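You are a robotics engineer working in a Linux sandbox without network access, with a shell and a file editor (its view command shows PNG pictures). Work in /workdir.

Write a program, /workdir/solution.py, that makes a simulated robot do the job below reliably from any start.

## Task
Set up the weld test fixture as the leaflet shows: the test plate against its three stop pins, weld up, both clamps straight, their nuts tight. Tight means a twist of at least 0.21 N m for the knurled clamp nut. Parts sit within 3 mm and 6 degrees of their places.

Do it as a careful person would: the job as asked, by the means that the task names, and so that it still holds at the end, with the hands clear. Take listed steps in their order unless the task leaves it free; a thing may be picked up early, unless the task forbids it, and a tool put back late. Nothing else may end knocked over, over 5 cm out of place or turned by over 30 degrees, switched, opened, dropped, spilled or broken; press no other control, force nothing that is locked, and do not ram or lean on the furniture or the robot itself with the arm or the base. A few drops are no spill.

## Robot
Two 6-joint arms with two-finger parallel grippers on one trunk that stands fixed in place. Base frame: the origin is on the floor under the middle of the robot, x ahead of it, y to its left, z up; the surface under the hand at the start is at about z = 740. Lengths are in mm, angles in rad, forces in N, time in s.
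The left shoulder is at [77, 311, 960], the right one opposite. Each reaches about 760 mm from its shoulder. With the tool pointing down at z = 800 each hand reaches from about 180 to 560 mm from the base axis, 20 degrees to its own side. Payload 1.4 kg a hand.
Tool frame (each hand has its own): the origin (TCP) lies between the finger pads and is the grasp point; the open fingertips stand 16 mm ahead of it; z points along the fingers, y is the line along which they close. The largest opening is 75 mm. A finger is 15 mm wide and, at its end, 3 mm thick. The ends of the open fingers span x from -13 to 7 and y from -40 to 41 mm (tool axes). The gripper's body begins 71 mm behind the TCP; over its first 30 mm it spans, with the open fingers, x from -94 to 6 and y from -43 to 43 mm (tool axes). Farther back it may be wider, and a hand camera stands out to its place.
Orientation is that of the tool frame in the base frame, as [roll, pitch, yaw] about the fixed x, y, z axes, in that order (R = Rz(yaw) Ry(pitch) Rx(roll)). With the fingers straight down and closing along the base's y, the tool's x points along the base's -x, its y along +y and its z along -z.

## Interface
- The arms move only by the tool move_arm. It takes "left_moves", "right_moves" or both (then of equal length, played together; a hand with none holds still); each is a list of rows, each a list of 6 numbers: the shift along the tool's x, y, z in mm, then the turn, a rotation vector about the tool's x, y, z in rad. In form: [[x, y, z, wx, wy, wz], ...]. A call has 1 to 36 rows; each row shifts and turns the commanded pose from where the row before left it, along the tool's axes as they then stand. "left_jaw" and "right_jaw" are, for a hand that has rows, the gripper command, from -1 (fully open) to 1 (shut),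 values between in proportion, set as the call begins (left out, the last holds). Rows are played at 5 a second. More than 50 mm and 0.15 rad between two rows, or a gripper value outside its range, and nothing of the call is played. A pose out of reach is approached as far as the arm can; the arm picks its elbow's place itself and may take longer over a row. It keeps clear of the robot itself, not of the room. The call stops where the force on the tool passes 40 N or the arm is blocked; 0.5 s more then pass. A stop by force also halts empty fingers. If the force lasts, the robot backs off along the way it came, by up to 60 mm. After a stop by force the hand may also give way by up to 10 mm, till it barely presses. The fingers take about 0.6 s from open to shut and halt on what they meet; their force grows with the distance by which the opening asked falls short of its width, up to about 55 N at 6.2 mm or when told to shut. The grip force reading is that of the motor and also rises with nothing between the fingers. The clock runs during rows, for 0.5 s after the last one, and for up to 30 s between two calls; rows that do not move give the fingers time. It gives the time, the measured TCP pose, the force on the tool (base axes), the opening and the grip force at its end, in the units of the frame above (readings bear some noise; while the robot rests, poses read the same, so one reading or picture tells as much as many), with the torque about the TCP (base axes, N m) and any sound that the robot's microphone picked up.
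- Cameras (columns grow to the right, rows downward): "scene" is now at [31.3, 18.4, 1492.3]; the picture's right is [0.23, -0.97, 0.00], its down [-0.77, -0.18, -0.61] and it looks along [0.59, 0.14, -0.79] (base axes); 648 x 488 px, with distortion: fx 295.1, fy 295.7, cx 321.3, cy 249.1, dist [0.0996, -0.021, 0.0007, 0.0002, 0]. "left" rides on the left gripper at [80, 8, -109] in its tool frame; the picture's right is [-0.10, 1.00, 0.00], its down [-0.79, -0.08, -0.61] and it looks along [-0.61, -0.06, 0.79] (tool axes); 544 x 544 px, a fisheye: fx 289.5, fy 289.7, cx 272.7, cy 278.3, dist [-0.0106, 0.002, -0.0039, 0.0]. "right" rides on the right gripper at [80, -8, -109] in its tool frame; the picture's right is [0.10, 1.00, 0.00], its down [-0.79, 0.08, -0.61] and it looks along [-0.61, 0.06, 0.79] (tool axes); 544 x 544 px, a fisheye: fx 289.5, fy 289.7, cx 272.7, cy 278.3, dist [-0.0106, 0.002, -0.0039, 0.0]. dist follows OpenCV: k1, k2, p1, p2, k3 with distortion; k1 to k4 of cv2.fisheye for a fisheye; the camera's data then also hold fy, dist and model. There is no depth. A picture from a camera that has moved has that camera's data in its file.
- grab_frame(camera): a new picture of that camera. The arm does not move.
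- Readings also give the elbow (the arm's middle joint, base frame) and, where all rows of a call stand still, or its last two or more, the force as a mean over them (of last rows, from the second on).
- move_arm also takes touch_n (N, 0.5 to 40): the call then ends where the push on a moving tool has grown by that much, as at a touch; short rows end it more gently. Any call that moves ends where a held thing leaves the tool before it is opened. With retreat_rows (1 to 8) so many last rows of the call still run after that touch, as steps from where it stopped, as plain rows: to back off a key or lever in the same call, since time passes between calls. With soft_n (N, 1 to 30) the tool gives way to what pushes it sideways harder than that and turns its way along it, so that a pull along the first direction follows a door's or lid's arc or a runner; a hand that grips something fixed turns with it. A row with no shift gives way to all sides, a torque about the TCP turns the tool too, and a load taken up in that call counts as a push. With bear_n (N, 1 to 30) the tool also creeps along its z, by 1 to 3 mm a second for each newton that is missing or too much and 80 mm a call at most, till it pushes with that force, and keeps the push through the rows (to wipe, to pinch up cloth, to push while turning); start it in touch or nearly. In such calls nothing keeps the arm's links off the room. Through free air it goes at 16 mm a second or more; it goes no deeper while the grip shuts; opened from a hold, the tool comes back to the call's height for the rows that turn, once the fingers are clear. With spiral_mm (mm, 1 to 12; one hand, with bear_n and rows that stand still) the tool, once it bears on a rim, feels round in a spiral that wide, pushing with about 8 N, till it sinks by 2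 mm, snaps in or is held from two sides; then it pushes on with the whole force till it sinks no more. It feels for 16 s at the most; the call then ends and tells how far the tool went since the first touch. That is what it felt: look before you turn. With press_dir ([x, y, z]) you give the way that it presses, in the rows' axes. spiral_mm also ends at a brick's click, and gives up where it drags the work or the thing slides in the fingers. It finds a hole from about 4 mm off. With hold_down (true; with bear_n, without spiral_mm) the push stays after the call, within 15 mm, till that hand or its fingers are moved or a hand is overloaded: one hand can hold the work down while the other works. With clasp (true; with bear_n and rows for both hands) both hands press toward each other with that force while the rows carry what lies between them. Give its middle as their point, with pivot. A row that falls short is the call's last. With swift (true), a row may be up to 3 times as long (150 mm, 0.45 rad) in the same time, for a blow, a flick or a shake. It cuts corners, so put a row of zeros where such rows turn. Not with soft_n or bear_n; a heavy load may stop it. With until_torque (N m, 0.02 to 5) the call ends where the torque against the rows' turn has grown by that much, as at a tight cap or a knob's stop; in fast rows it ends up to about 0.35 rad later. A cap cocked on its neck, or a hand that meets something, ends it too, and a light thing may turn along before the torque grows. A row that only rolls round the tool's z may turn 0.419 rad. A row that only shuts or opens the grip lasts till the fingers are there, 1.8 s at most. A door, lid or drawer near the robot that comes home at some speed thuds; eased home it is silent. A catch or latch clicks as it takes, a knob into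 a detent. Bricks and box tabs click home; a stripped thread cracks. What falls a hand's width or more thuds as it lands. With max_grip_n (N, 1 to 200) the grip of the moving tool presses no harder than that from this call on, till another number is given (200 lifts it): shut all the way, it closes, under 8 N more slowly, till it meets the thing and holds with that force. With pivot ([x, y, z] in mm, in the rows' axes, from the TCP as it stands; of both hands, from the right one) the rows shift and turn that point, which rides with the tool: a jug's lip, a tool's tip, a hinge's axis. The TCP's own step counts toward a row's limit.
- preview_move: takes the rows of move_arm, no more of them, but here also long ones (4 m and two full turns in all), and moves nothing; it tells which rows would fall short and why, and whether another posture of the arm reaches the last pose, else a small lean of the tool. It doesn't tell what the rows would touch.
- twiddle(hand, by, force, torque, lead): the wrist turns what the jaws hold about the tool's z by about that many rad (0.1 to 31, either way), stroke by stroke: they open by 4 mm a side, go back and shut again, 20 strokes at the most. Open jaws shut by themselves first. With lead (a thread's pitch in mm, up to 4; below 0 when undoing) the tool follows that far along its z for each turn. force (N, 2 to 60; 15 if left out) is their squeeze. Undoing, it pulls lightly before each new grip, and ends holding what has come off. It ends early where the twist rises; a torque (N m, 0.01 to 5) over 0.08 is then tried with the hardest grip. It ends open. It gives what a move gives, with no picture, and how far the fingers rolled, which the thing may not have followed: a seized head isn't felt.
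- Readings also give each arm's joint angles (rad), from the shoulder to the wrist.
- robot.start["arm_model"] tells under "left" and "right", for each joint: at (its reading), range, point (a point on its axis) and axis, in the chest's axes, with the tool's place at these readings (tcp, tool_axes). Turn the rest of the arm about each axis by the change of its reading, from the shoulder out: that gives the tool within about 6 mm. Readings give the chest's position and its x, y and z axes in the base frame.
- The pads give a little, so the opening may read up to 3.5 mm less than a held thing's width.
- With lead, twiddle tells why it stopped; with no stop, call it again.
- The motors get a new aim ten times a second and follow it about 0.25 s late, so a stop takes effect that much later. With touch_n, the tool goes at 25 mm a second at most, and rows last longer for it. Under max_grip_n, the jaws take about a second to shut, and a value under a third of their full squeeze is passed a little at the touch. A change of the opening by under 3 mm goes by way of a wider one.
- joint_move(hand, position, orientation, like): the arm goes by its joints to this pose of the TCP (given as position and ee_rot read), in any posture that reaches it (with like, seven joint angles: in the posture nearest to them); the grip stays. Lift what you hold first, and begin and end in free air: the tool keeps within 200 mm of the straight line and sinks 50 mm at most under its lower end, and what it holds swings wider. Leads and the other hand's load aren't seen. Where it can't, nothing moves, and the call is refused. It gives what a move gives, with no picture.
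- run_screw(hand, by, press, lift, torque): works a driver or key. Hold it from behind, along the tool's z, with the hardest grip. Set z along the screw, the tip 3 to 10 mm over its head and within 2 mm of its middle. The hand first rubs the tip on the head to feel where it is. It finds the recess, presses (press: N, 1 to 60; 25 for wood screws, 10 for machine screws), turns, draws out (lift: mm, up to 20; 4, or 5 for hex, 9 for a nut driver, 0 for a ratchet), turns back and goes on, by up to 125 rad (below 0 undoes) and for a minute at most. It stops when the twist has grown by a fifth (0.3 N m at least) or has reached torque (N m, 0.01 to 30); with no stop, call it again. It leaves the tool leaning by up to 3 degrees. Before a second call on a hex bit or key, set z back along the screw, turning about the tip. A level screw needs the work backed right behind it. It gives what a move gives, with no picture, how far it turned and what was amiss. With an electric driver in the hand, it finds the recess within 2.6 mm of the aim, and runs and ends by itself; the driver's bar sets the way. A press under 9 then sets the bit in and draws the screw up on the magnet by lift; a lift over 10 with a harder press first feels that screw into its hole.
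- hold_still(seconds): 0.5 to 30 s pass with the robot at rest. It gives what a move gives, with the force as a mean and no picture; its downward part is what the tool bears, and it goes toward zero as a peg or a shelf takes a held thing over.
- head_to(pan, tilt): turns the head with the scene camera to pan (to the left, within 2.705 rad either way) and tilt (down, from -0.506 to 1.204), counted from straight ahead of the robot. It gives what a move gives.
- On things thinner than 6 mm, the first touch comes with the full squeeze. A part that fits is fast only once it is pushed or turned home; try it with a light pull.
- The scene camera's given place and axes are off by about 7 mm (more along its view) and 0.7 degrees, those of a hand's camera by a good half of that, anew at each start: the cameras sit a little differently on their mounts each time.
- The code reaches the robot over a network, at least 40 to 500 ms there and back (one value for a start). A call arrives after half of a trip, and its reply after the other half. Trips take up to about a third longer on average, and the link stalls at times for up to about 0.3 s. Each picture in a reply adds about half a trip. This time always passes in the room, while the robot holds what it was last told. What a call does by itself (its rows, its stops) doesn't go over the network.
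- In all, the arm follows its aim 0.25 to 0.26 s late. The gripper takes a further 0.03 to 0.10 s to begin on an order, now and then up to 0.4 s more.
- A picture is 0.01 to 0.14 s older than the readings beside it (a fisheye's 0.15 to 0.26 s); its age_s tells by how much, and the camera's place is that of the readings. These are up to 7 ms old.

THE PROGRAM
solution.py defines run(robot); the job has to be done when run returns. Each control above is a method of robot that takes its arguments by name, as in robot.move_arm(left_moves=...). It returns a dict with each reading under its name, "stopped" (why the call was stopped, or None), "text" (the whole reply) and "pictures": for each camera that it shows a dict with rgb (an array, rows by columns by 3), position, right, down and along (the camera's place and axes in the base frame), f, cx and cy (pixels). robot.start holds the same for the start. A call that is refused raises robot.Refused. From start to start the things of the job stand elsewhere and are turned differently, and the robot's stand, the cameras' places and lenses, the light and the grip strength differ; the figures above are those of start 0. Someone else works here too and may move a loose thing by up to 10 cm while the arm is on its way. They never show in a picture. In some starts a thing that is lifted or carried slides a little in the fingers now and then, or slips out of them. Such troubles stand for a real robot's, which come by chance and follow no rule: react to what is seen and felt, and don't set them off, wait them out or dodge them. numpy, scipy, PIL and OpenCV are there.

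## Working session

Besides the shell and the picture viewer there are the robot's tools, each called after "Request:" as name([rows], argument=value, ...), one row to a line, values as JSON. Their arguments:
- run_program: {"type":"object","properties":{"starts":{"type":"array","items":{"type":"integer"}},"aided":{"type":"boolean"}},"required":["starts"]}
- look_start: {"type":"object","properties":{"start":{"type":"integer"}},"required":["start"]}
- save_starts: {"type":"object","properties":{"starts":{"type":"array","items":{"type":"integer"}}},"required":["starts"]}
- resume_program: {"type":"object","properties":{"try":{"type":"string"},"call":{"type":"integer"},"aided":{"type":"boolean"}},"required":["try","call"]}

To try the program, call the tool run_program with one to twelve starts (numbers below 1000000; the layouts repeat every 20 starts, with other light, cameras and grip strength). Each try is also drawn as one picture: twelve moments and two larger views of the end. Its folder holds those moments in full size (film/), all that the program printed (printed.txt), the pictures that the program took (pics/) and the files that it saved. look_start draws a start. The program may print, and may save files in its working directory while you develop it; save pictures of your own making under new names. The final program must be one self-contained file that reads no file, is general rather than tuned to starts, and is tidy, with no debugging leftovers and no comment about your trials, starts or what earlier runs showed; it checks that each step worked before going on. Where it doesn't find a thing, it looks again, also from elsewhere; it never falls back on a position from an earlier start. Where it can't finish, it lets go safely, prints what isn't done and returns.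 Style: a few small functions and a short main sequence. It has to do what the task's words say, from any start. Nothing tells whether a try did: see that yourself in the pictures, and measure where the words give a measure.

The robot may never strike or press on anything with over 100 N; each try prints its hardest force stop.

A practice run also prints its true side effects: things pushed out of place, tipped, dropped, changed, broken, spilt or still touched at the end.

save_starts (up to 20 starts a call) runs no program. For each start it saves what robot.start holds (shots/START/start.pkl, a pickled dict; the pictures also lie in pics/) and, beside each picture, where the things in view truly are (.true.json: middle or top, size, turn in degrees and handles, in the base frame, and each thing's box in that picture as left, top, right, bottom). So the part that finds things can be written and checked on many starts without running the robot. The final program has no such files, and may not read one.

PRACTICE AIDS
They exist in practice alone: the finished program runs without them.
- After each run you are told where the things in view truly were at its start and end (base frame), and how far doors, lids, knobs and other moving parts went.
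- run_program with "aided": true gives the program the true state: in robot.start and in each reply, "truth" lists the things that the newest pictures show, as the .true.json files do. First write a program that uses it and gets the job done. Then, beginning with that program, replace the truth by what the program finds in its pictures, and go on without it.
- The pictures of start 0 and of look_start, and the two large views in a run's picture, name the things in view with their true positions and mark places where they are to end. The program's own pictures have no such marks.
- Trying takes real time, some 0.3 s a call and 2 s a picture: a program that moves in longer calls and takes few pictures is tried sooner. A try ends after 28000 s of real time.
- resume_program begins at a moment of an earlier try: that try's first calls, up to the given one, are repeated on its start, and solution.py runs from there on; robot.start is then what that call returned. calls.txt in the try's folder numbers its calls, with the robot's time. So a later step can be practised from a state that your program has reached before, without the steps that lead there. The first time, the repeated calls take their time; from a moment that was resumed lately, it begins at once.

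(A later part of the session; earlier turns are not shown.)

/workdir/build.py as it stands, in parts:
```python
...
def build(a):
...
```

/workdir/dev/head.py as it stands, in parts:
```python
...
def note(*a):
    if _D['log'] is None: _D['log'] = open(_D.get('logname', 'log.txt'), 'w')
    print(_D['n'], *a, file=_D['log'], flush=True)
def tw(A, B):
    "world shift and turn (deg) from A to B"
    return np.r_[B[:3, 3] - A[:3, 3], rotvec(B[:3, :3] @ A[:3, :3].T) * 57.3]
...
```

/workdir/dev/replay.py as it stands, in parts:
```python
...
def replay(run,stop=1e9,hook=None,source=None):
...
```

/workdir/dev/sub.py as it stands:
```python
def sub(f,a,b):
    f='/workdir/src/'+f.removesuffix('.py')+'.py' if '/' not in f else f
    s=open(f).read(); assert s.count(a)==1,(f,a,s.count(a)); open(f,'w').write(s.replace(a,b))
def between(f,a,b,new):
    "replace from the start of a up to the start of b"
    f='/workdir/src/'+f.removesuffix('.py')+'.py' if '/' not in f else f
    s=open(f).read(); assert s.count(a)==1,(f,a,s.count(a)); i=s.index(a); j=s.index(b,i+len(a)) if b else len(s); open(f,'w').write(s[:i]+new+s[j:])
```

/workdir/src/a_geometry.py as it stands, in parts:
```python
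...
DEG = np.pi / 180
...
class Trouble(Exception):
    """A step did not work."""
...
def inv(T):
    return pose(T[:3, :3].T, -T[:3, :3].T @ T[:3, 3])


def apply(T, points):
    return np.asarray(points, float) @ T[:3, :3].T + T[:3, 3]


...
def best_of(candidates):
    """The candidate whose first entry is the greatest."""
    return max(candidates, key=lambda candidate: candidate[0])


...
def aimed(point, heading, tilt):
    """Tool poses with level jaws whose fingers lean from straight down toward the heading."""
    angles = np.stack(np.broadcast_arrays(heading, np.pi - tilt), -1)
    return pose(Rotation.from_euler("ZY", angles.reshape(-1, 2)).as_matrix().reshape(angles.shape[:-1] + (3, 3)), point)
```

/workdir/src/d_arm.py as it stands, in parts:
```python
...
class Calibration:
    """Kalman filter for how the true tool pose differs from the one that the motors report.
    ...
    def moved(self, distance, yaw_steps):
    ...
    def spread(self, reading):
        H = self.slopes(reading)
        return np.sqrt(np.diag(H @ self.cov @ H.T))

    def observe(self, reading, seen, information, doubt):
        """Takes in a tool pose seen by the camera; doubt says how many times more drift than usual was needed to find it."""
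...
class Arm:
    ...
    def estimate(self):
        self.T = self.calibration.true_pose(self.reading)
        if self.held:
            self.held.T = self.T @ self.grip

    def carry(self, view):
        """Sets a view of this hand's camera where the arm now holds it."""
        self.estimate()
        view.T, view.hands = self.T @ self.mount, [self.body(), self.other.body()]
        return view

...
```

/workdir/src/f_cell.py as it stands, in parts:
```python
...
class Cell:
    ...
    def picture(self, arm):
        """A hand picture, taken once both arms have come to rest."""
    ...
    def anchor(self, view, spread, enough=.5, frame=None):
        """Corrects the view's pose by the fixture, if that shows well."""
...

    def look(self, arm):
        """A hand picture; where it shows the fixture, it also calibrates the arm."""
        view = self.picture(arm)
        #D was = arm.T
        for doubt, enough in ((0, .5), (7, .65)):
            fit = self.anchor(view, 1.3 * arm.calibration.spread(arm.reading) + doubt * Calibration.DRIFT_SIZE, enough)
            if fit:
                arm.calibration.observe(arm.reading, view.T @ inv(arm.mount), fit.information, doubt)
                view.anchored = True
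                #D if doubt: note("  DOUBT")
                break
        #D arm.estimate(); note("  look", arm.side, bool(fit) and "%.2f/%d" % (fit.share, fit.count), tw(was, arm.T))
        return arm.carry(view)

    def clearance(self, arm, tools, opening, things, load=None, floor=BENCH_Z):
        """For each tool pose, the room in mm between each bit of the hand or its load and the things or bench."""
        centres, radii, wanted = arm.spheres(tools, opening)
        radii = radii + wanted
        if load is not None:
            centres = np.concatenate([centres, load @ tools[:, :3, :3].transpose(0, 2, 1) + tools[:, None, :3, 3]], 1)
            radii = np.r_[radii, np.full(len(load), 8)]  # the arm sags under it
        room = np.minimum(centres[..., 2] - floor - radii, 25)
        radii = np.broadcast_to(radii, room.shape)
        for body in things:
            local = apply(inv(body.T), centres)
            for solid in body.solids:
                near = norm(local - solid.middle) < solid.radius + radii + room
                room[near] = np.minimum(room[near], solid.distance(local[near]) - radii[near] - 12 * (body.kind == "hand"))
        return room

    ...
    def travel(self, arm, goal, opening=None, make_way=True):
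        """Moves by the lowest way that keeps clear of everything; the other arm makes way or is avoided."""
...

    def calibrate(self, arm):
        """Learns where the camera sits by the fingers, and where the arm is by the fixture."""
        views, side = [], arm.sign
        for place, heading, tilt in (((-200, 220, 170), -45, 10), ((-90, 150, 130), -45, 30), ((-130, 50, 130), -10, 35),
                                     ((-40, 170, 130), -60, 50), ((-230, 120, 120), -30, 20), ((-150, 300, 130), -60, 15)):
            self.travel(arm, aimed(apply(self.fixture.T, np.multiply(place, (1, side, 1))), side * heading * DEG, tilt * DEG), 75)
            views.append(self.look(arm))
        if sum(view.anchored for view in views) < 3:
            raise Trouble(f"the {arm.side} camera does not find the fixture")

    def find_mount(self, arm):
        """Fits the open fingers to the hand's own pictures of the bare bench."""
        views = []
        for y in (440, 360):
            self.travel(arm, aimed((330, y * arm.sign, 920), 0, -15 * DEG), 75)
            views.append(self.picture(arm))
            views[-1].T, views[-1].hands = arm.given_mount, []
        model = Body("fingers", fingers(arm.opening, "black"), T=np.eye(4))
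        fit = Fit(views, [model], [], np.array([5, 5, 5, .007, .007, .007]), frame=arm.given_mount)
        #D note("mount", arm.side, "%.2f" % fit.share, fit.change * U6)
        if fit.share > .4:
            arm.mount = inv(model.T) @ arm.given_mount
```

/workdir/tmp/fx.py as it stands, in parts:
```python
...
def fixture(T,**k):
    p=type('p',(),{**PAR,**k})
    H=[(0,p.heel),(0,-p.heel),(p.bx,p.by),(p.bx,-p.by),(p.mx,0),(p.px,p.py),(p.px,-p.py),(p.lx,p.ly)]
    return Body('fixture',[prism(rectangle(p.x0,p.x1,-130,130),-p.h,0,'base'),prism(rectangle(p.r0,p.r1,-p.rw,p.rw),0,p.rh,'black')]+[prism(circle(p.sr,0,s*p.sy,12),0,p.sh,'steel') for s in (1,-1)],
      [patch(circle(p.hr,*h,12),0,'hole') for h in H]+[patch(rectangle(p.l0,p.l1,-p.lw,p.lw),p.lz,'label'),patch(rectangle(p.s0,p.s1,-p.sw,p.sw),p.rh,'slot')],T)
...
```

```bash
cd /workdir && grep -n "anchored" src/*.py; cat src/i_handling.py src/h_planning.py; cat dev/sub.py; cat build.py
```

```text
src/c_vision.py:15:        self.hands, self.anchored = [], False
src/f_cell.py:68:                view.anchored = True
src/f_cell.py:148:        if sum(view.anchored for view in views) < 3:
# ---------------------------------------------------------------- handling parts

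def least_share(part):
    """How much of a part's edges must agree with the pictures: less for grey steel, which is faint in shadow."""
    return .3 if part.kind == "washer" else .43


def refit(cell, views, bodies, spread, rise=0.):
    """Fits resting bodies, as one, to pictures. Gives the share of edges that agree, or 0 and leaves the poses."""
    before, last = [body.T for body in bodies], bodies[-1]
    turn = 0 if last.kind in ROUND and upright(last) else spread / 70
    askew = abs(last.T[2, 2]) < .99999
    lean, enough = .03 * (askew or last.kind == "shield"), min(least_share(last), .36 if askew and last.kind != "shield" else 1)
    fit = Fit(views, bodies, cell.things, np.array([spread, spread, rise, lean, lean, turn]), frame=pose(p=last.T[:3, 3]))
    #D note("  refit", last.kind, "%.2f/%d" % (fit.share, fit.count), fit.change * U6, last.T[:3, 3])
    if fit.share < enough:
        for body, T in zip(bodies, before):
            body.T = T
    return fit.share * (fit.share >= enough)


def measure(cell, arm, spread):
    """Fits the held part to pictures from both hands, which tells how it sits in the fingers."""
    views, part, pinch = [cell.look(arm.other), cell.look(arm)], arm.held, arm.T @ pose(p=PINCH)
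    best, start = (.4, None), part.T
    for scale, slide, swing in [(spread, 0, 0), *itertools.product([3], (0, 5, 10), (0, -.2, .2)), (10, 0, 0)]:
        part.T = turned(raised(start, -slide), arm.T[:3, 1] * swing, pinch[:3, 3])
        fit = Fit(views, [part], cell.things, scale * np.array([1, .7, 1, .005, .02, .005]), frame=pinch)
        if fit.share > best[0]:
            #D note("  measure", part.kind, scale, slide, swing, "%.2f/%d" % (fit.share, fit.count), tw(start, part.T))
            best = fit.share + .1, part.T
        if best[0] > .75:
            break
    if best[1] is None:
        arm.estimate()
        raise Trouble(f"the {part.kind} has shifted in the fingers")
    arm.grip = inv(arm.T) @ best[1]
    arm.estimate()


def grip(cell, arm, part, hold, opening, widths):
    """Comes down on a resting part, looking on the way, and shuts the jaws, which must halt within some widths."""
    def tool(height=0.):
        return raised((plumb(part.T) if part.holder or part.kind == "shield" else part.T) @ hold, height)

    clear = apply(part.T, part.outline())[:, 2].max() - apply(tool(), PINCH)[2] + 9
    for height, spread in ((65, 7), (clear, 2.5)):
        cell.travel(arm, tool(height), opening)
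        views = [cell.look(arm)]
        held_fast = part.holder and refit(cell, views, together(cell, part), spread, 1.2)
        if not (refit(cell, views, [part], .8) if held_fast else refit(cell, views, [part], spread, 1.2)):
            raise Lost(part)
    arm.move(tool(clear), tool(4), step=8, rest=1)
    arm.reach(tool())
    #D note("  at grasp", tw(tool(), arm.T), arm.force)
    arm.set_jaws(0)
    #D note("  closed", tw(tool(), arm.T), arm.force, arm.opening)
    if not max(widths[0] - 4, .8) < arm.opening < widths[-1] + 3.5:
        raise Lost(part)
    arm.held, arm.grip, arm.least_opening = part, inv(arm.T) @ part.T, max(.7 * arm.opening - 2, .8)
    arm.grip[1, 3] -= apply(arm.grip, part.solids[0].middle)[1] * (part.kind in ROUND)
    part.holder, part.last_rest = None, part.T


def lift(arm, height):
    part = arm.held
    arm.move(raised(arm.T, height), step=4, free=False)
    if arm.stopped:
        let_go(arm)
        raise Trouble(f"the {part.kind} is caught")


def let_go(arm, room=8.):
    arm.held = None
    arm.set_jaws(min(arm.opening + 1.5 + room, 75), max_grip_n=200)
    arm.move(raised(arm.T, 35), step=8, free=False)


def set_down(arm, goal):
    """Lowers the held part until it rests, and lets go of it."""
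    part = arm.held
    arm.move(raised(goal, -2) @ inv(arm.grip), step=2.5, free=False)
    #D note("  set down", tw(goal, part.T), arm.force)
    let_go(arm)
    part.T = goal


def put_aside(cell, arm):
    """Lays what the hand holds on a free spot of the bench, tipped so that a flat part will fall flat."""
    part, things, axis = arm.held, cell.without(arm.held), arm.held.T[:3, 2]
    tip = unit(np.cross(axis, UP)) * min(np.arccos(.9999 * axis[2]), .9) * (part.kind not in ROUND)
    pitches = np.linspace(-1, 1, 5)
    rests = np.array([resting(part, rot(tip + pitch * arm.T[:3, 1]) @ part.T[:3, :3]) for pitch in pitches])
    goals = shifted(YAWS[:, None] @ rests, free_spot(things))
    cost = effort(cell, arm, goals @ inv(arm.grip), arm.opening + 10, things) + 2 * HARD * np.abs(pitches)
    goal = np.concatenate(goals)[cost.argmin()]
    cell.travel(arm, raised(goal, 15) @ inv(arm.grip))
    set_down(arm, goal)


def bring(cell, part, goals, dislike=0.):
    """Picks the part up in a hold that reaches one of the goals; gives the arm and that goal."""
    for _ in range(8):
        if make_room(cell, part) or dislodge(cell, part):
            continue
        arm, hold, part.T, end, last = plan(cell, part, goals, dislike)
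        grip(cell, arm, part, hold, open_width(part), [WIDTH[part.kind]])
        lift(arm, 18)
        if last:
            return arm, end
        cell.travel(arm, raised(end, 15) @ inv(arm.grip))
        set_down(arm, end)
    raise Trouble(f"the {part.kind} could not be brought within reach")


def hover(cell, arm, goal, height):
    """Holds the part over its goal, in view of both hands."""
    cell.travel(arm, raised(goal, height + 6) @ inv(arm.grip))
    watch(cell, arm, arm.held)
    measure(cell, arm, 1.5)


def steady(cell, arm, goal, height):
    """Moves the held part to just over its goal, and sees where it has truly got to."""
    arm.move(raised(goal, height) @ inv(arm.grip), step=5, rest=1)
    measure(cell, arm, .7)


STAR = [np.zeros(2), *circle(1.6, sides=5)[[0, 2, 4, 1, 3]], *circle(2.8, sides=7)[[0, 2, 4, 6, 1, 3, 5]]]


def rub(arm, goal, level, depth):
    """Presses the held part toward a depth and slides it to and fro over its goal until it has sunk below a level."""
    aim = np.zeros(2)
    for target in STAR:
        for _ in range(3):
            arm.move(shifted(goal, (*aim, depth)) @ inv(arm.grip), step=2.5, free=False)
            offset = arm.held.T[:3, 3] - goal[:3, 3]
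            #D note("  rub", level, aim, tw(goal, arm.held.T), arm.force)
            if offset[2] < level:
                return True
            aim = np.clip(aim + np.clip(target - offset[:2], -2, 2), -7, 7)
            if norm(target - offset[:2]) < .8:
                break
    return False


def mate(cell, arm, goal, entry):
    """Fits the held part into its hole or over its stud, which it meets at a height over the goal, and pushes it home."""
    part = arm.held
    hover(cell, arm, goal, entry + 4)
    for aside in (STAR[0], *STAR[:6]):
        guess = shifted(goal, (*1.7 * aside, 0))
        steady(cell, arm, guess, entry + 4)
        #D note("  hover", tw(goal, part.T), arm.force)
        if rub(arm, guess, entry - 1.7, entry - 6) and rub(arm, goal, 4, -2):
            let_go(arm)
            part.T = goal
            return
        lift(arm, goal[2, 3] + entry + 3 - part.T[2, 3])
    raise Trouble(f"the {part.kind} does not go in")


def inspect(cell, part, guesses, spread, rise=0., views=None):
    """Fits a resting part to pictures, by default from both hands, from whichever guess suits best."""
    views, results = views or [cell.look(arm) for arm in cell.arms], []
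    for part.T in guesses:
        results.append((refit(cell, views, [part], spread, rise), part.T))
    share, part.T = max(results, key=lambda result: result[0])
    if not share:
        raise Lost(part)


NOSE = np.array([-3.6, 0., 15.4])  # the edge of the shut fingertips that leads when the tool leans forward


def plan_push(cell, part, point, bearing, distance, angles, tilts):
    """The effort, arm and turn of the shut fingers, among some angles to the push and some tilts, that push most easily."""
    way, start = flat(yaw=bearing)[:3, 0], apply(part.T, point)
    off, tilt = grid(angles, tilts) * DEG
    lead = 2.65 * np.abs(np.sin(off)) + np.maximum(2.2 * np.cos(off), -18 * np.cos(off))
    tools = aimed(-np.outer(lead, way), bearing + off, tilt) @ pose(p=-NOSE)
    cost = np.array([sum(effort(cell, arm, shifted(tools, start + way * s), 0, cell.things if s < 0 else cell.without(part))
                         for s in (-6, *range(10, int(distance), 10), distance)) + off ** 2 for arm in cell.arms])
    return cost.min(), cell.arms[cost.min(1).argmin()], tools[cost.min(0).argmin()]


def push(cell, part, point, bearing, distance, angles=range(-60, 61, 6), tilts=range(45, 76, 3), slant=0.):
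    """Pushes with shut fingertips on a point in the part's frame."""
    way, start = flat(yaw=bearing)[:3, 0], apply(part.T, point)
    cost, arm, tool = plan_push(cell, part, point, bearing, distance, angles, tilts)
    #D note("  push", part.kind, arm.side, "%.1f mm cost %.1f" % (distance, cost), ht(tool))
    if cost > 2 * HARD:
        raise Trouble(f"the {part.kind} cannot be pushed into place")
    cell.travel(arm, shifted(tool, start - 7 * way + 20 * UP), 0)
    watch(cell, arm, part)
    cell.look(arm)
    arm.move(shifted(tool, start - 5 * way), step=6, rest=1)
    stroke, aim = apply(flat(yaw=bearing), (1, slant, 0)), distance - 1
    arm.move(shifted(tool, start - way), shifted(tool, start + aim * stroke), step=1.5, free=False)
    for _ in range(4):
        short = distance - (apply(arm.T, NOSE) - apply(tool, NOSE) - start) @ way
        #D note("  short %.1f" % short)
        if short < .4 or arm.stopped:
            break
        aim += min(short, 1.)
        arm.move(shifted(tool, start + aim * stroke), free=False)
    #D note("  pushed", tw(shifted(tool, start), arm.T), arm.force)
    back = shifted(tool, start + aim * (stroke - way) - 5 * way)
    arm.move(back, shifted(back, 35 * UP - 10 * way), step=6, free=False)


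# ---------------------------------------------------------------- choosing grips

YAWS = np.array([flat(yaw=a * DEG) for a in range(-180, 180, 6)])
SETBACKS = dict(plate=(0, 10), clamp=(0, 16))
HARD = 30.  # effort from which a pose counts as out of reach


def pinching(point, heading, tilt):
    """Tool poses that pinch a point with the finger corners that lie lowest."""
    corner = np.multiply.outer(np.clip(1.4 + 6 * np.sin(tilt), -2, PINCH[0]), (1, 0, 0)) + PINCH * UP
    return aimed(point, heading, tilt) @ pose(p=-corner)


def grid(*axes):
    return np.array(list(itertools.product(*axes)), float).T


def holds(part):
    """Tool poses in the part's frame that grip it squarely, and how much each is disliked."""
    middle, headings = part.solids[0].middle[2], (0,) if part.kind in ROUND else (0, np.pi)
    setback, heading, pitch = grid(SETBACKS.get(part.kind, (0,)), headings, np.arange(-180, 180, 3) * DEG)
    height = middle - min(2, middle / 4) * np.sign(np.cos(pitch))
    return pinching(np.c_[-setback * np.cos(heading), 0 * height, height], heading, pitch), setback / 40


def effort(cell, arm, tools, opening, things):
    """How awkward each tool pose is, by the joints' limits and the room around the hand."""
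    shape, tools = tools.shape[:-2], tools.reshape(-1, 4, 4)
    q, spare = arm.calibration.joints_for(tools)
    spare = np.minimum(spare, arm.calibration.joints_for(raised(tools, 50))[1] + .05)
    cost = (np.maximum(.2 - spare, 0) / .13) ** 2 + .7 * q[:, 5] ** 2 + (np.arccos(-.999 * tools[:, 2, 2]) - .55) ** 2
    reached = (spare > -.06) & (tools[:, 2, 2] < -.1)
    for some in np.array_split(np.flatnonzero(reached), reached.sum() // 500 + 1) if reached.any() else ():
        room = cell.clearance(arm, tools[some], opening, things)
        cost[some] += np.maximum(-room.min(1), 0) ** 2 + .2 * np.exp(-np.maximum(room, 0) / 3).sum(1)
    return np.where(reached, cost, np.inf).reshape(shape)


def open_width(part):
    return WIDTH[part.kind] * 1.2 + 13


def resting(part, R):
    """The pose in which the part, turned by R, touches the plane z = 0."""
    return pose(R, -UP * (part.outline() @ R[2]).min())


def upright(part):
    return part.T[2, 2] > .7


def free_spot(things):
    return max(grid(range(300, 480, 20), range(-120, 121, 20), [BENCH_Z]).T,
               key=lambda p: min(gap(p + 5 * UP, things), 85) - .25 * norm(p[:2] - (400, 0)))


def stopovers(part, things):
    """Poses (rest by yaw) on a free spot of the bench where a part can be gripped anew by either hand."""
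    spot, quarters = free_spot(things), range(1 if upright(part) or part.kind == "clamp" else 4)
    return np.array([shifted(YAWS[::2] @ resting(part, rot((0, k * np.pi / 2, 0))), spot) for k in quarters])


def taking(cell, part, T):
    """The poses that look like T, and for each the effort of gripping the part there, by arm, pose and hold."""
    starts = np.array([S for S in T @ YAWS if abs(S[2, 1]) < .06] if part.kind in ROUND else [T])
    tools, own = holds(part)
    return starts, own + [effort(cell, arm, starts[:, None] @ tools, open_width(part), cell.without(part)) for arm in cell.arms]


def plan(cell, part, goals, dislike):
    """The next leg of the easiest way to one of the goals: arm, hold, first and last pose, and whether it is the last leg."""
    things, (tools, own), (starts, take) = cell.without(part), holds(part), taking(cell, part, part.T)

    def efforts(poses, opening):
        return np.array([effort(cell, arm, poses[:, None] @ tools, opening, things) for arm in cell.arms])

    put = efforts(goals, WIDTH[part.kind] + 7) + np.reshape(dislike, (-1, 1))
    ends, onward = goals, put
    if (take.min(1) + put.min(1)).min() > 6:
        stops = stopovers(part, things)
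        ends, via = np.concatenate([goals, *stops]), efforts(np.concatenate(stops), open_width(part))
        if part.kind in PEGS:
            via[:, :stops.shape[1]] = np.inf  # a peg does not stand on its shank
        for _ in range(3):
            rest = (via + own + onward.min(1)[:, None]).min((0, 2)).reshape(stops.shape[:2]) + 2
            if part.kind in ROUND:
                rest[::2] = rest[::2].min(1, keepdims=True)
            onward = np.concatenate([put, via + rest.reshape(-1, 1)], 1)
    total = take.min(1) + onward.min(1)
    arm, hold = np.unravel_index(total.argmin(), total.shape)
    start, end = take[arm, :, hold].argmin(), onward[arm, :, hold].argmin()
    #D note("  plan", part.kind, cell.arms[arm].side, "take %.1f on %.1f" % (take[arm, start, hold], onward[arm, end, hold]), "direct %.1f" % (take.min(1) + put.min(1)).min(), "from", ht(starts[start] @ tools[hold]), "to", ht(ends[end] @ tools[hold]), end < len(goals))
    if total.min() > 2 * HARD:
        raise Trouble(f"no grip brings the {part.kind} to its place")
    return cell.arms[arm], tools[hold], starts[start], ends[end], end < len(goals)


def worth(arm, T, points, things, other_eye):
    """How well the hand's camera sees the points from a tool pose: from near by, unhidden, and across another view."""
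    camera = T @ arm.mount
    eye, sight = camera[:3, 3], points - camera[:3, 3]
    seen = (cast(eye, unit(sight), things + [arm.body(T)])[0] > norm(sight) - 1) & (unit(sight) @ camera[:3, 2] > .66)
    across = 1 if other_eye is None else norm(np.cross(unit(points.mean(0) - other_eye), unit(sight.mean(0))))
    return seen.mean() * min(across, .85) / max(norm(sight.mean(0)), 190)


def look_closely(cell, points, other_eye=None):
    """A picture of some points on the bench or fixture, from an easy pose of either hand."""
    back, heading, tilt = grid((0, 50, 110, 180), np.arange(-90, 91, 18) * DEG, np.arange(5, 66, 15) * DEG)
    x, y, _ = points.mean(0)
    tools = pinching(np.c_[x - back * np.cos(heading), y - back * np.sin(heading), 855 + 0 * back], heading, tilt)
    cost = np.array([effort(cell, arm, tools, 75, cell.things) + back / 100 for arm in cell.arms]).ravel()
    choices = [(cell.arms[i // len(tools)], tools[i % len(tools)], cost[i]) for i in np.argsort(cost)[:70] if cost[i] < 8]
    if not choices:
        raise Trouble("a part lies out of reach")
    arm, tool, _ = max(choices, key=lambda c: worth(*c[:2], points, cell.things, other_eye) / (15 + c[2]))
    cell.travel(arm, tool, 75)
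    return cell.look(arm)


def patch_of(point, radius):
    return at_height(circle(radius, *point[:2], 12), point[2] + 6)


def watch(cell, worker, part):
    """Brings the other hand's camera to where it sees the part across the worker's own line of sight."""
    helper, points, things = worker.other, apply(part.T, part.outline()), cell.without(part)
    target, hands = points.mean(0), [worker.body(raised(worker.T, h)) for h in (0, -50, 50)]
    bearing, dip, distance, turn, tilt = grid(np.arange(16, 101, 14) * -helper.sign * DEG, (.4, .7), (220, 270, 330, 420),
                                              (0, .4 * helper.sign), (1.15, 1.35))
    tools = aimed(target - aimed((0, 0, 0), bearing, np.pi / 2 - dip)[:, :3, 2] * distance[:, None], bearing + turn, tilt - dip)
    tools = np.concatenate([[helper.T], tools @ pose(p=-helper.mount[:3, 3])])
    fine = (helper.calibration.joints_for(tools)[1] > .03) & (cell.clearance(helper, tools, 75, things + hands).min(1) > 15)
    eye = (worker.T @ worker.mount)[:3, 3]
    ranked = sorted(np.flatnonzero(fine), key=lambda i: -(1 if i else 1.25) * worth(helper, tools[i], points, things + hands[:1], eye))
    #D note("  watch", ranked[:3], fine.sum())
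    for i in itertools.takewhile(bool, ranked[:20]):  # those that are better than staying
        with contextlib.suppress(Trouble):
            return cell.travel(helper, tools[i], 75, make_way=False)


def sub(f,a,b):
    f='/workdir/src/'+f.removesuffix('.py')+'.py' if '/' not in f else f
    s=open(f).read(); assert s.count(a)==1,(f,a,s.count(a)); open(f,'w').write(s.replace(a,b))
def between(f,a,b,new):
    "replace from the start of a up to the start of b"
    f='/workdir/src/'+f.removesuffix('.py')+'.py' if '/' not in f else f
    s=open(f).read(); assert s.count(a)==1,(f,a,s.count(a)); i=s.index(a); j=s.index(b,i+len(a)) if b else len(s); open(f,'w').write(s[:i]+new+s[j:])
"""build.py final | dev [extra.py] [resume RUNDIR CALL]"""
import sys,glob,re,base64
src=''.join(open(f).read() for f in sorted(glob.glob('/workdir/src/*.py')))
a=sys.argv[1:]
def build(a):
    if a[0]=='final': return re.sub(r'^ *#D .*\n','',src,flags=re.M)
    s=re.sub(r'^( *)#D ',r'\1',src,flags=re.M)+'\n\n'+open('/workdir/dev/head.py').read()+'\nRESUME=None\n'
    if 'resume' in a:
        i=a.index('resume'); d=glob.glob(f'/workdir/runs/{a[i+1]}*')[0]
        s+=f'RESUME={base64.b64encode(open(f"{d}/cp{int(a[i+2]):04d}.pkl","rb").read())!r}\n_D["n"]=_D["n0"]={int(a[i+2])}\n'
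    for f in a:
        if f.endswith('.py'): s+='\n'+open(f).read()
    return s+'''
_run=run
def run(robot):
    try: _run(_Rec(robot))
    except Exception: note(_tb.format_exc()); print('CRASH', _tb.format_exc()[-300:])
'''
if __name__=='__main__': open('/workdir/solution.py','w').write(build(a))
```

```bash
cd /workdir && export OMP_NUM_THREADS=1 OPENBLAS_NUM_THREADS=1 && rm -rf old/src_039 && cp -r src old/src_039 && cat > tmp/e1.py <<'EOF'
import sys; sys.path.insert(0,'/workdir/dev')
from sub import *
sub('c_vision','self.hands, self.anchored = [], False','self.hands, self.agreement = [], 0.')
between('f_cell','    def look(self, arm):','    def clearance(','''    def learn(self, arm, view):
        """Calibrates the arm by a picture that its camera took at its present reading, if that shows the fixture."""
        arm.carry(view).agreement = 0.
        #D was = arm.T
        for doubt, enough in ((0, .5), (7, .65)):
            fit = self.anchor(view, 1.3 * arm.calibration.spread(arm.reading) + doubt * Calibration.DRIFT_SIZE, enough)
            if fit:
                arm.calibration.observe(arm.reading, view.T @ inv(arm.mount), fit.information, doubt)
                view.agreement = fit.share
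                #D if doubt: note("  DOUBT")
                break
        #D arm.estimate(); note("  look", arm.side, bool(fit) and "%.2f/%d" % (fit.share, fit.count), tw(was, arm.T))
        return arm.carry(view)

    def look(self, arm):
        return self.learn(arm, self.picture(arm))

''')
between('f_cell','    def calibrate(self, arm):','    def find_mount(','''    def calibrate(self, arm):
        """Learns from the fixture where the arm truly is. A wrong first match misleads the rest, so each picture is tried first."""
        shots, side, trials = [], arm.sign, []
        for place, heading, tilt in (((-200, 220, 170), -45, 10), ((-90, 150, 130), -45, 30), ((-130, 50, 130), -10, 35),
                                     ((-40, 170, 130), -60, 50), ((-230, 120, 120), -30, 20), ((-150, 300, 130), -60, 15)):
            self.travel(arm, aimed(apply(self.fixture.T, np.multiply(place, (1, side, 1))), side * heading * DEG, tilt * DEG), 75)
            shots.append((self.look(arm), arm.reading))
        for first in range(1, len(shots) + 1):
            arm.calibration = Calibration(side)
            for view, arm.reading in shots[first:] + shots[:first]:
                self.learn(arm, view)
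                arm.calibration.moved(300, [.1])
            trials.append((np.mean([view.agreement for view, _ in shots]), arm.calibration))
        agreement, arm.calibration = best_of(trials)
        #D note("TRIALS", arm.side, ["%.3f" % t[0] for t in trials])
        arm.estimate()
        if agreement < .3:
            raise Trouble(f"the {arm.side} camera does not find the fixture")

''')
EOF
python3 tmp/e1.py && cat > tmp/cal1.py <<'EOF'
import sys,glob,os; sys.path.insert(0,'/workdir/dev'); sys.path.insert(0,'/workdir')
runs=sys.argv[1:]; sys.argv=['x','dev']
import build, replay, numpy as np
S=build.build(['dev'])
for r in runs:
    open('/workdir/tmp/replay.log','w').close()
    g=replay.replay(r,51,None,S)
    print(r,[l.strip() for l in open('/workdir/tmp/replay.log') if 'TRIALS' in l],flush=True)
EOF
time python3 tmp/cal1.py 039_start140 039_start153 039_start145 025_start116 022_start82 020_start65 020_start67; cat tmp/replay.log | tail -40
```

```text
039_start140 ["26 TRIALS left ['0.793', '0.794', '0.791', '0.789', '0.794', '0.794']", "51 TRIALS right ['0.721', '0.834', '0.803', '0.698', '0.838', '0.835']"]
039_start153 ["26 TRIALS left ['0.714', '0.712', '0.717', '0.719', '0.715', '0.717']", "51 TRIALS right ['0.735', '0.734', '0.731', '0.734', '0.732', '0.732']"]
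039_start145 ["27 TRIALS left ['0.741', '0.720', '0.740', '0.720', '0.732', '0.743']"]
025_start116 ["26 TRIALS left ['0.821', '0.821', '0.823', '0.754', '0.824', '0.826']", "51 TRIALS right ['0.769', '0.767', '0.766', '0.766', '0.770', '0.768']"]
022_start82 ["28 TRIALS left ['0.757', '0.752', '0.753', '0.754', '0.757', '0.754']"]
020_start65 ["27 TRIALS left ['0.755', '0.746', '0.744', '0.616', '0.752', '0.629']"]
020_start67 ["27 TRIALS left ['0.691', '0.680', '0.681', '0.683', '0.686', '0.691']"]
27   look left 0.62/189 [-1.6 -0.2  4.9 -1.5  1.1  0.9]
27   look left 0.75/128 [ 1.3  2.6 -2.   0.9 -0.4  0.1]
27   look left 0.71/79 [-2.7 -1.8  0.9 -0.4  0.3 -0.2]
27   look left 0.71/117 [ 0.2  0.6 -0.2  0.  -0.   0.2]
27   look left 0.61/188 [-0.1  1.   0.1 -0.  -0.1  0.1]
27   look left 0.70/237 [ 1.2  0.4 -0.6  0.3 -0.2  0.1]
27   look left 0.74/127 [-0.3 -0.9  2.  -0.1  0.2  1.7]
27   look left 0.71/79 [-3.1 -4.4  2.9 -1.6  0.1  0. ]
27   look left 0.70/115 [ 0.2  0.6 -0.1 -0.  -0.   0.2]
27   look left 0.61/189 [ 0.1  0.7 -0.1 -0.1 -0.1 -0. ]
27   look left 0.70/237 [ 1.1 -0.  -0.5  0.3 -0.2 -0. ]
27   look left 0.64/196 [-0.9 -1.1 -0.1 -0.1  0.1 -0.1]
27   look left 0.71/79 [-5.2 -3.1  5.6 -1.7  0.9  1.5]
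27   look left 0.70/116 [ 0.7  1.7 -0.5  0.5 -0.4  0.4]
27   look left 0.61/188 [ 1.8  1.3 -1.1  0.1 -0.4  0.1]
27   look left 0.69/236 [ 1.7  0.  -1.1  0.5 -0.5  0. ]
27   look left 0.65/198 [-0.9 -1.3  0.  -0.  -0.  -0.1]
27   look left 0.75/129 [ 0.2  0.  -0.4  0.   0.   0. ]
27   look left 0.71/118 [-4.6 -2.4  2.3 -1.   0.3  1.9]
27   look left 0.61/190 [ 1.7  2.   0.9  0.1 -0.2  0. ]
27   look left 0.70/237 [ 3.1  2.5 -0.5  1.4 -0.4  0.1]
27   look left 0.65/200 [-0.7 -1.6  0.1 -0.1  0.2 -0.1]
27   look left 0.75/129 [ 0.3  0.1 -0.2  0.   0.   0. ]
27   look left 0.71/79 [-0.2 -0.7  0.3 -0.1  0.  -0. ]
27 TRIALS left ['0.691', '0.680', '0.681', '0.683', '0.686', '0.691']
27   travel left [260. 460. 990.] top 990 merit 10.0
28   travel right [ 330. -440.  920.] top 990 merit 10.0
31   travel right [ 330. -360.  920.] top 920 merit 10.0
34 mount right 0.71 [-4.9 -2.7 -0.  -0.8 -0.2  0.2]
34   travel right [ 368.5 -224.3  932. ] top 932 merit 10.0
37   look right 0.74/77 [ 6.5 -7.3  3.1 -1.6  1.5  0.5]
37   travel right [ 477.1 -152.1  892. ] top 935 merit 10.0
40   look right 0.78/210 [-0.1  1.9  0.1  0.3  0.1 -0.1]
40   travel right [435.1 -52.9 892. ] top 892 merit 10.0
43   look right 0.75/255 [ 0.4 -2.8 -0.9 -1.  -0.9 -0.1]
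43   travel right [ 527.5 -171.1  892. ] top 892 merit 10.0
46   look right 0.73/220 [ 0.5  1.2 -0.1  0.3  0.3  0. ]
46   travel right [ 336.5 -124.9  882. ] top 892 merit 10.0
49   look right 0.81/148 [ 0.3 -0.5 -0.2 -0.  -0.  -0.1]
49   travel right [ 420.1 -303.3  892. ] top 892 merit 10.0
real	1m10.427s
user	1m8.997s
sys	0m1.499s
```

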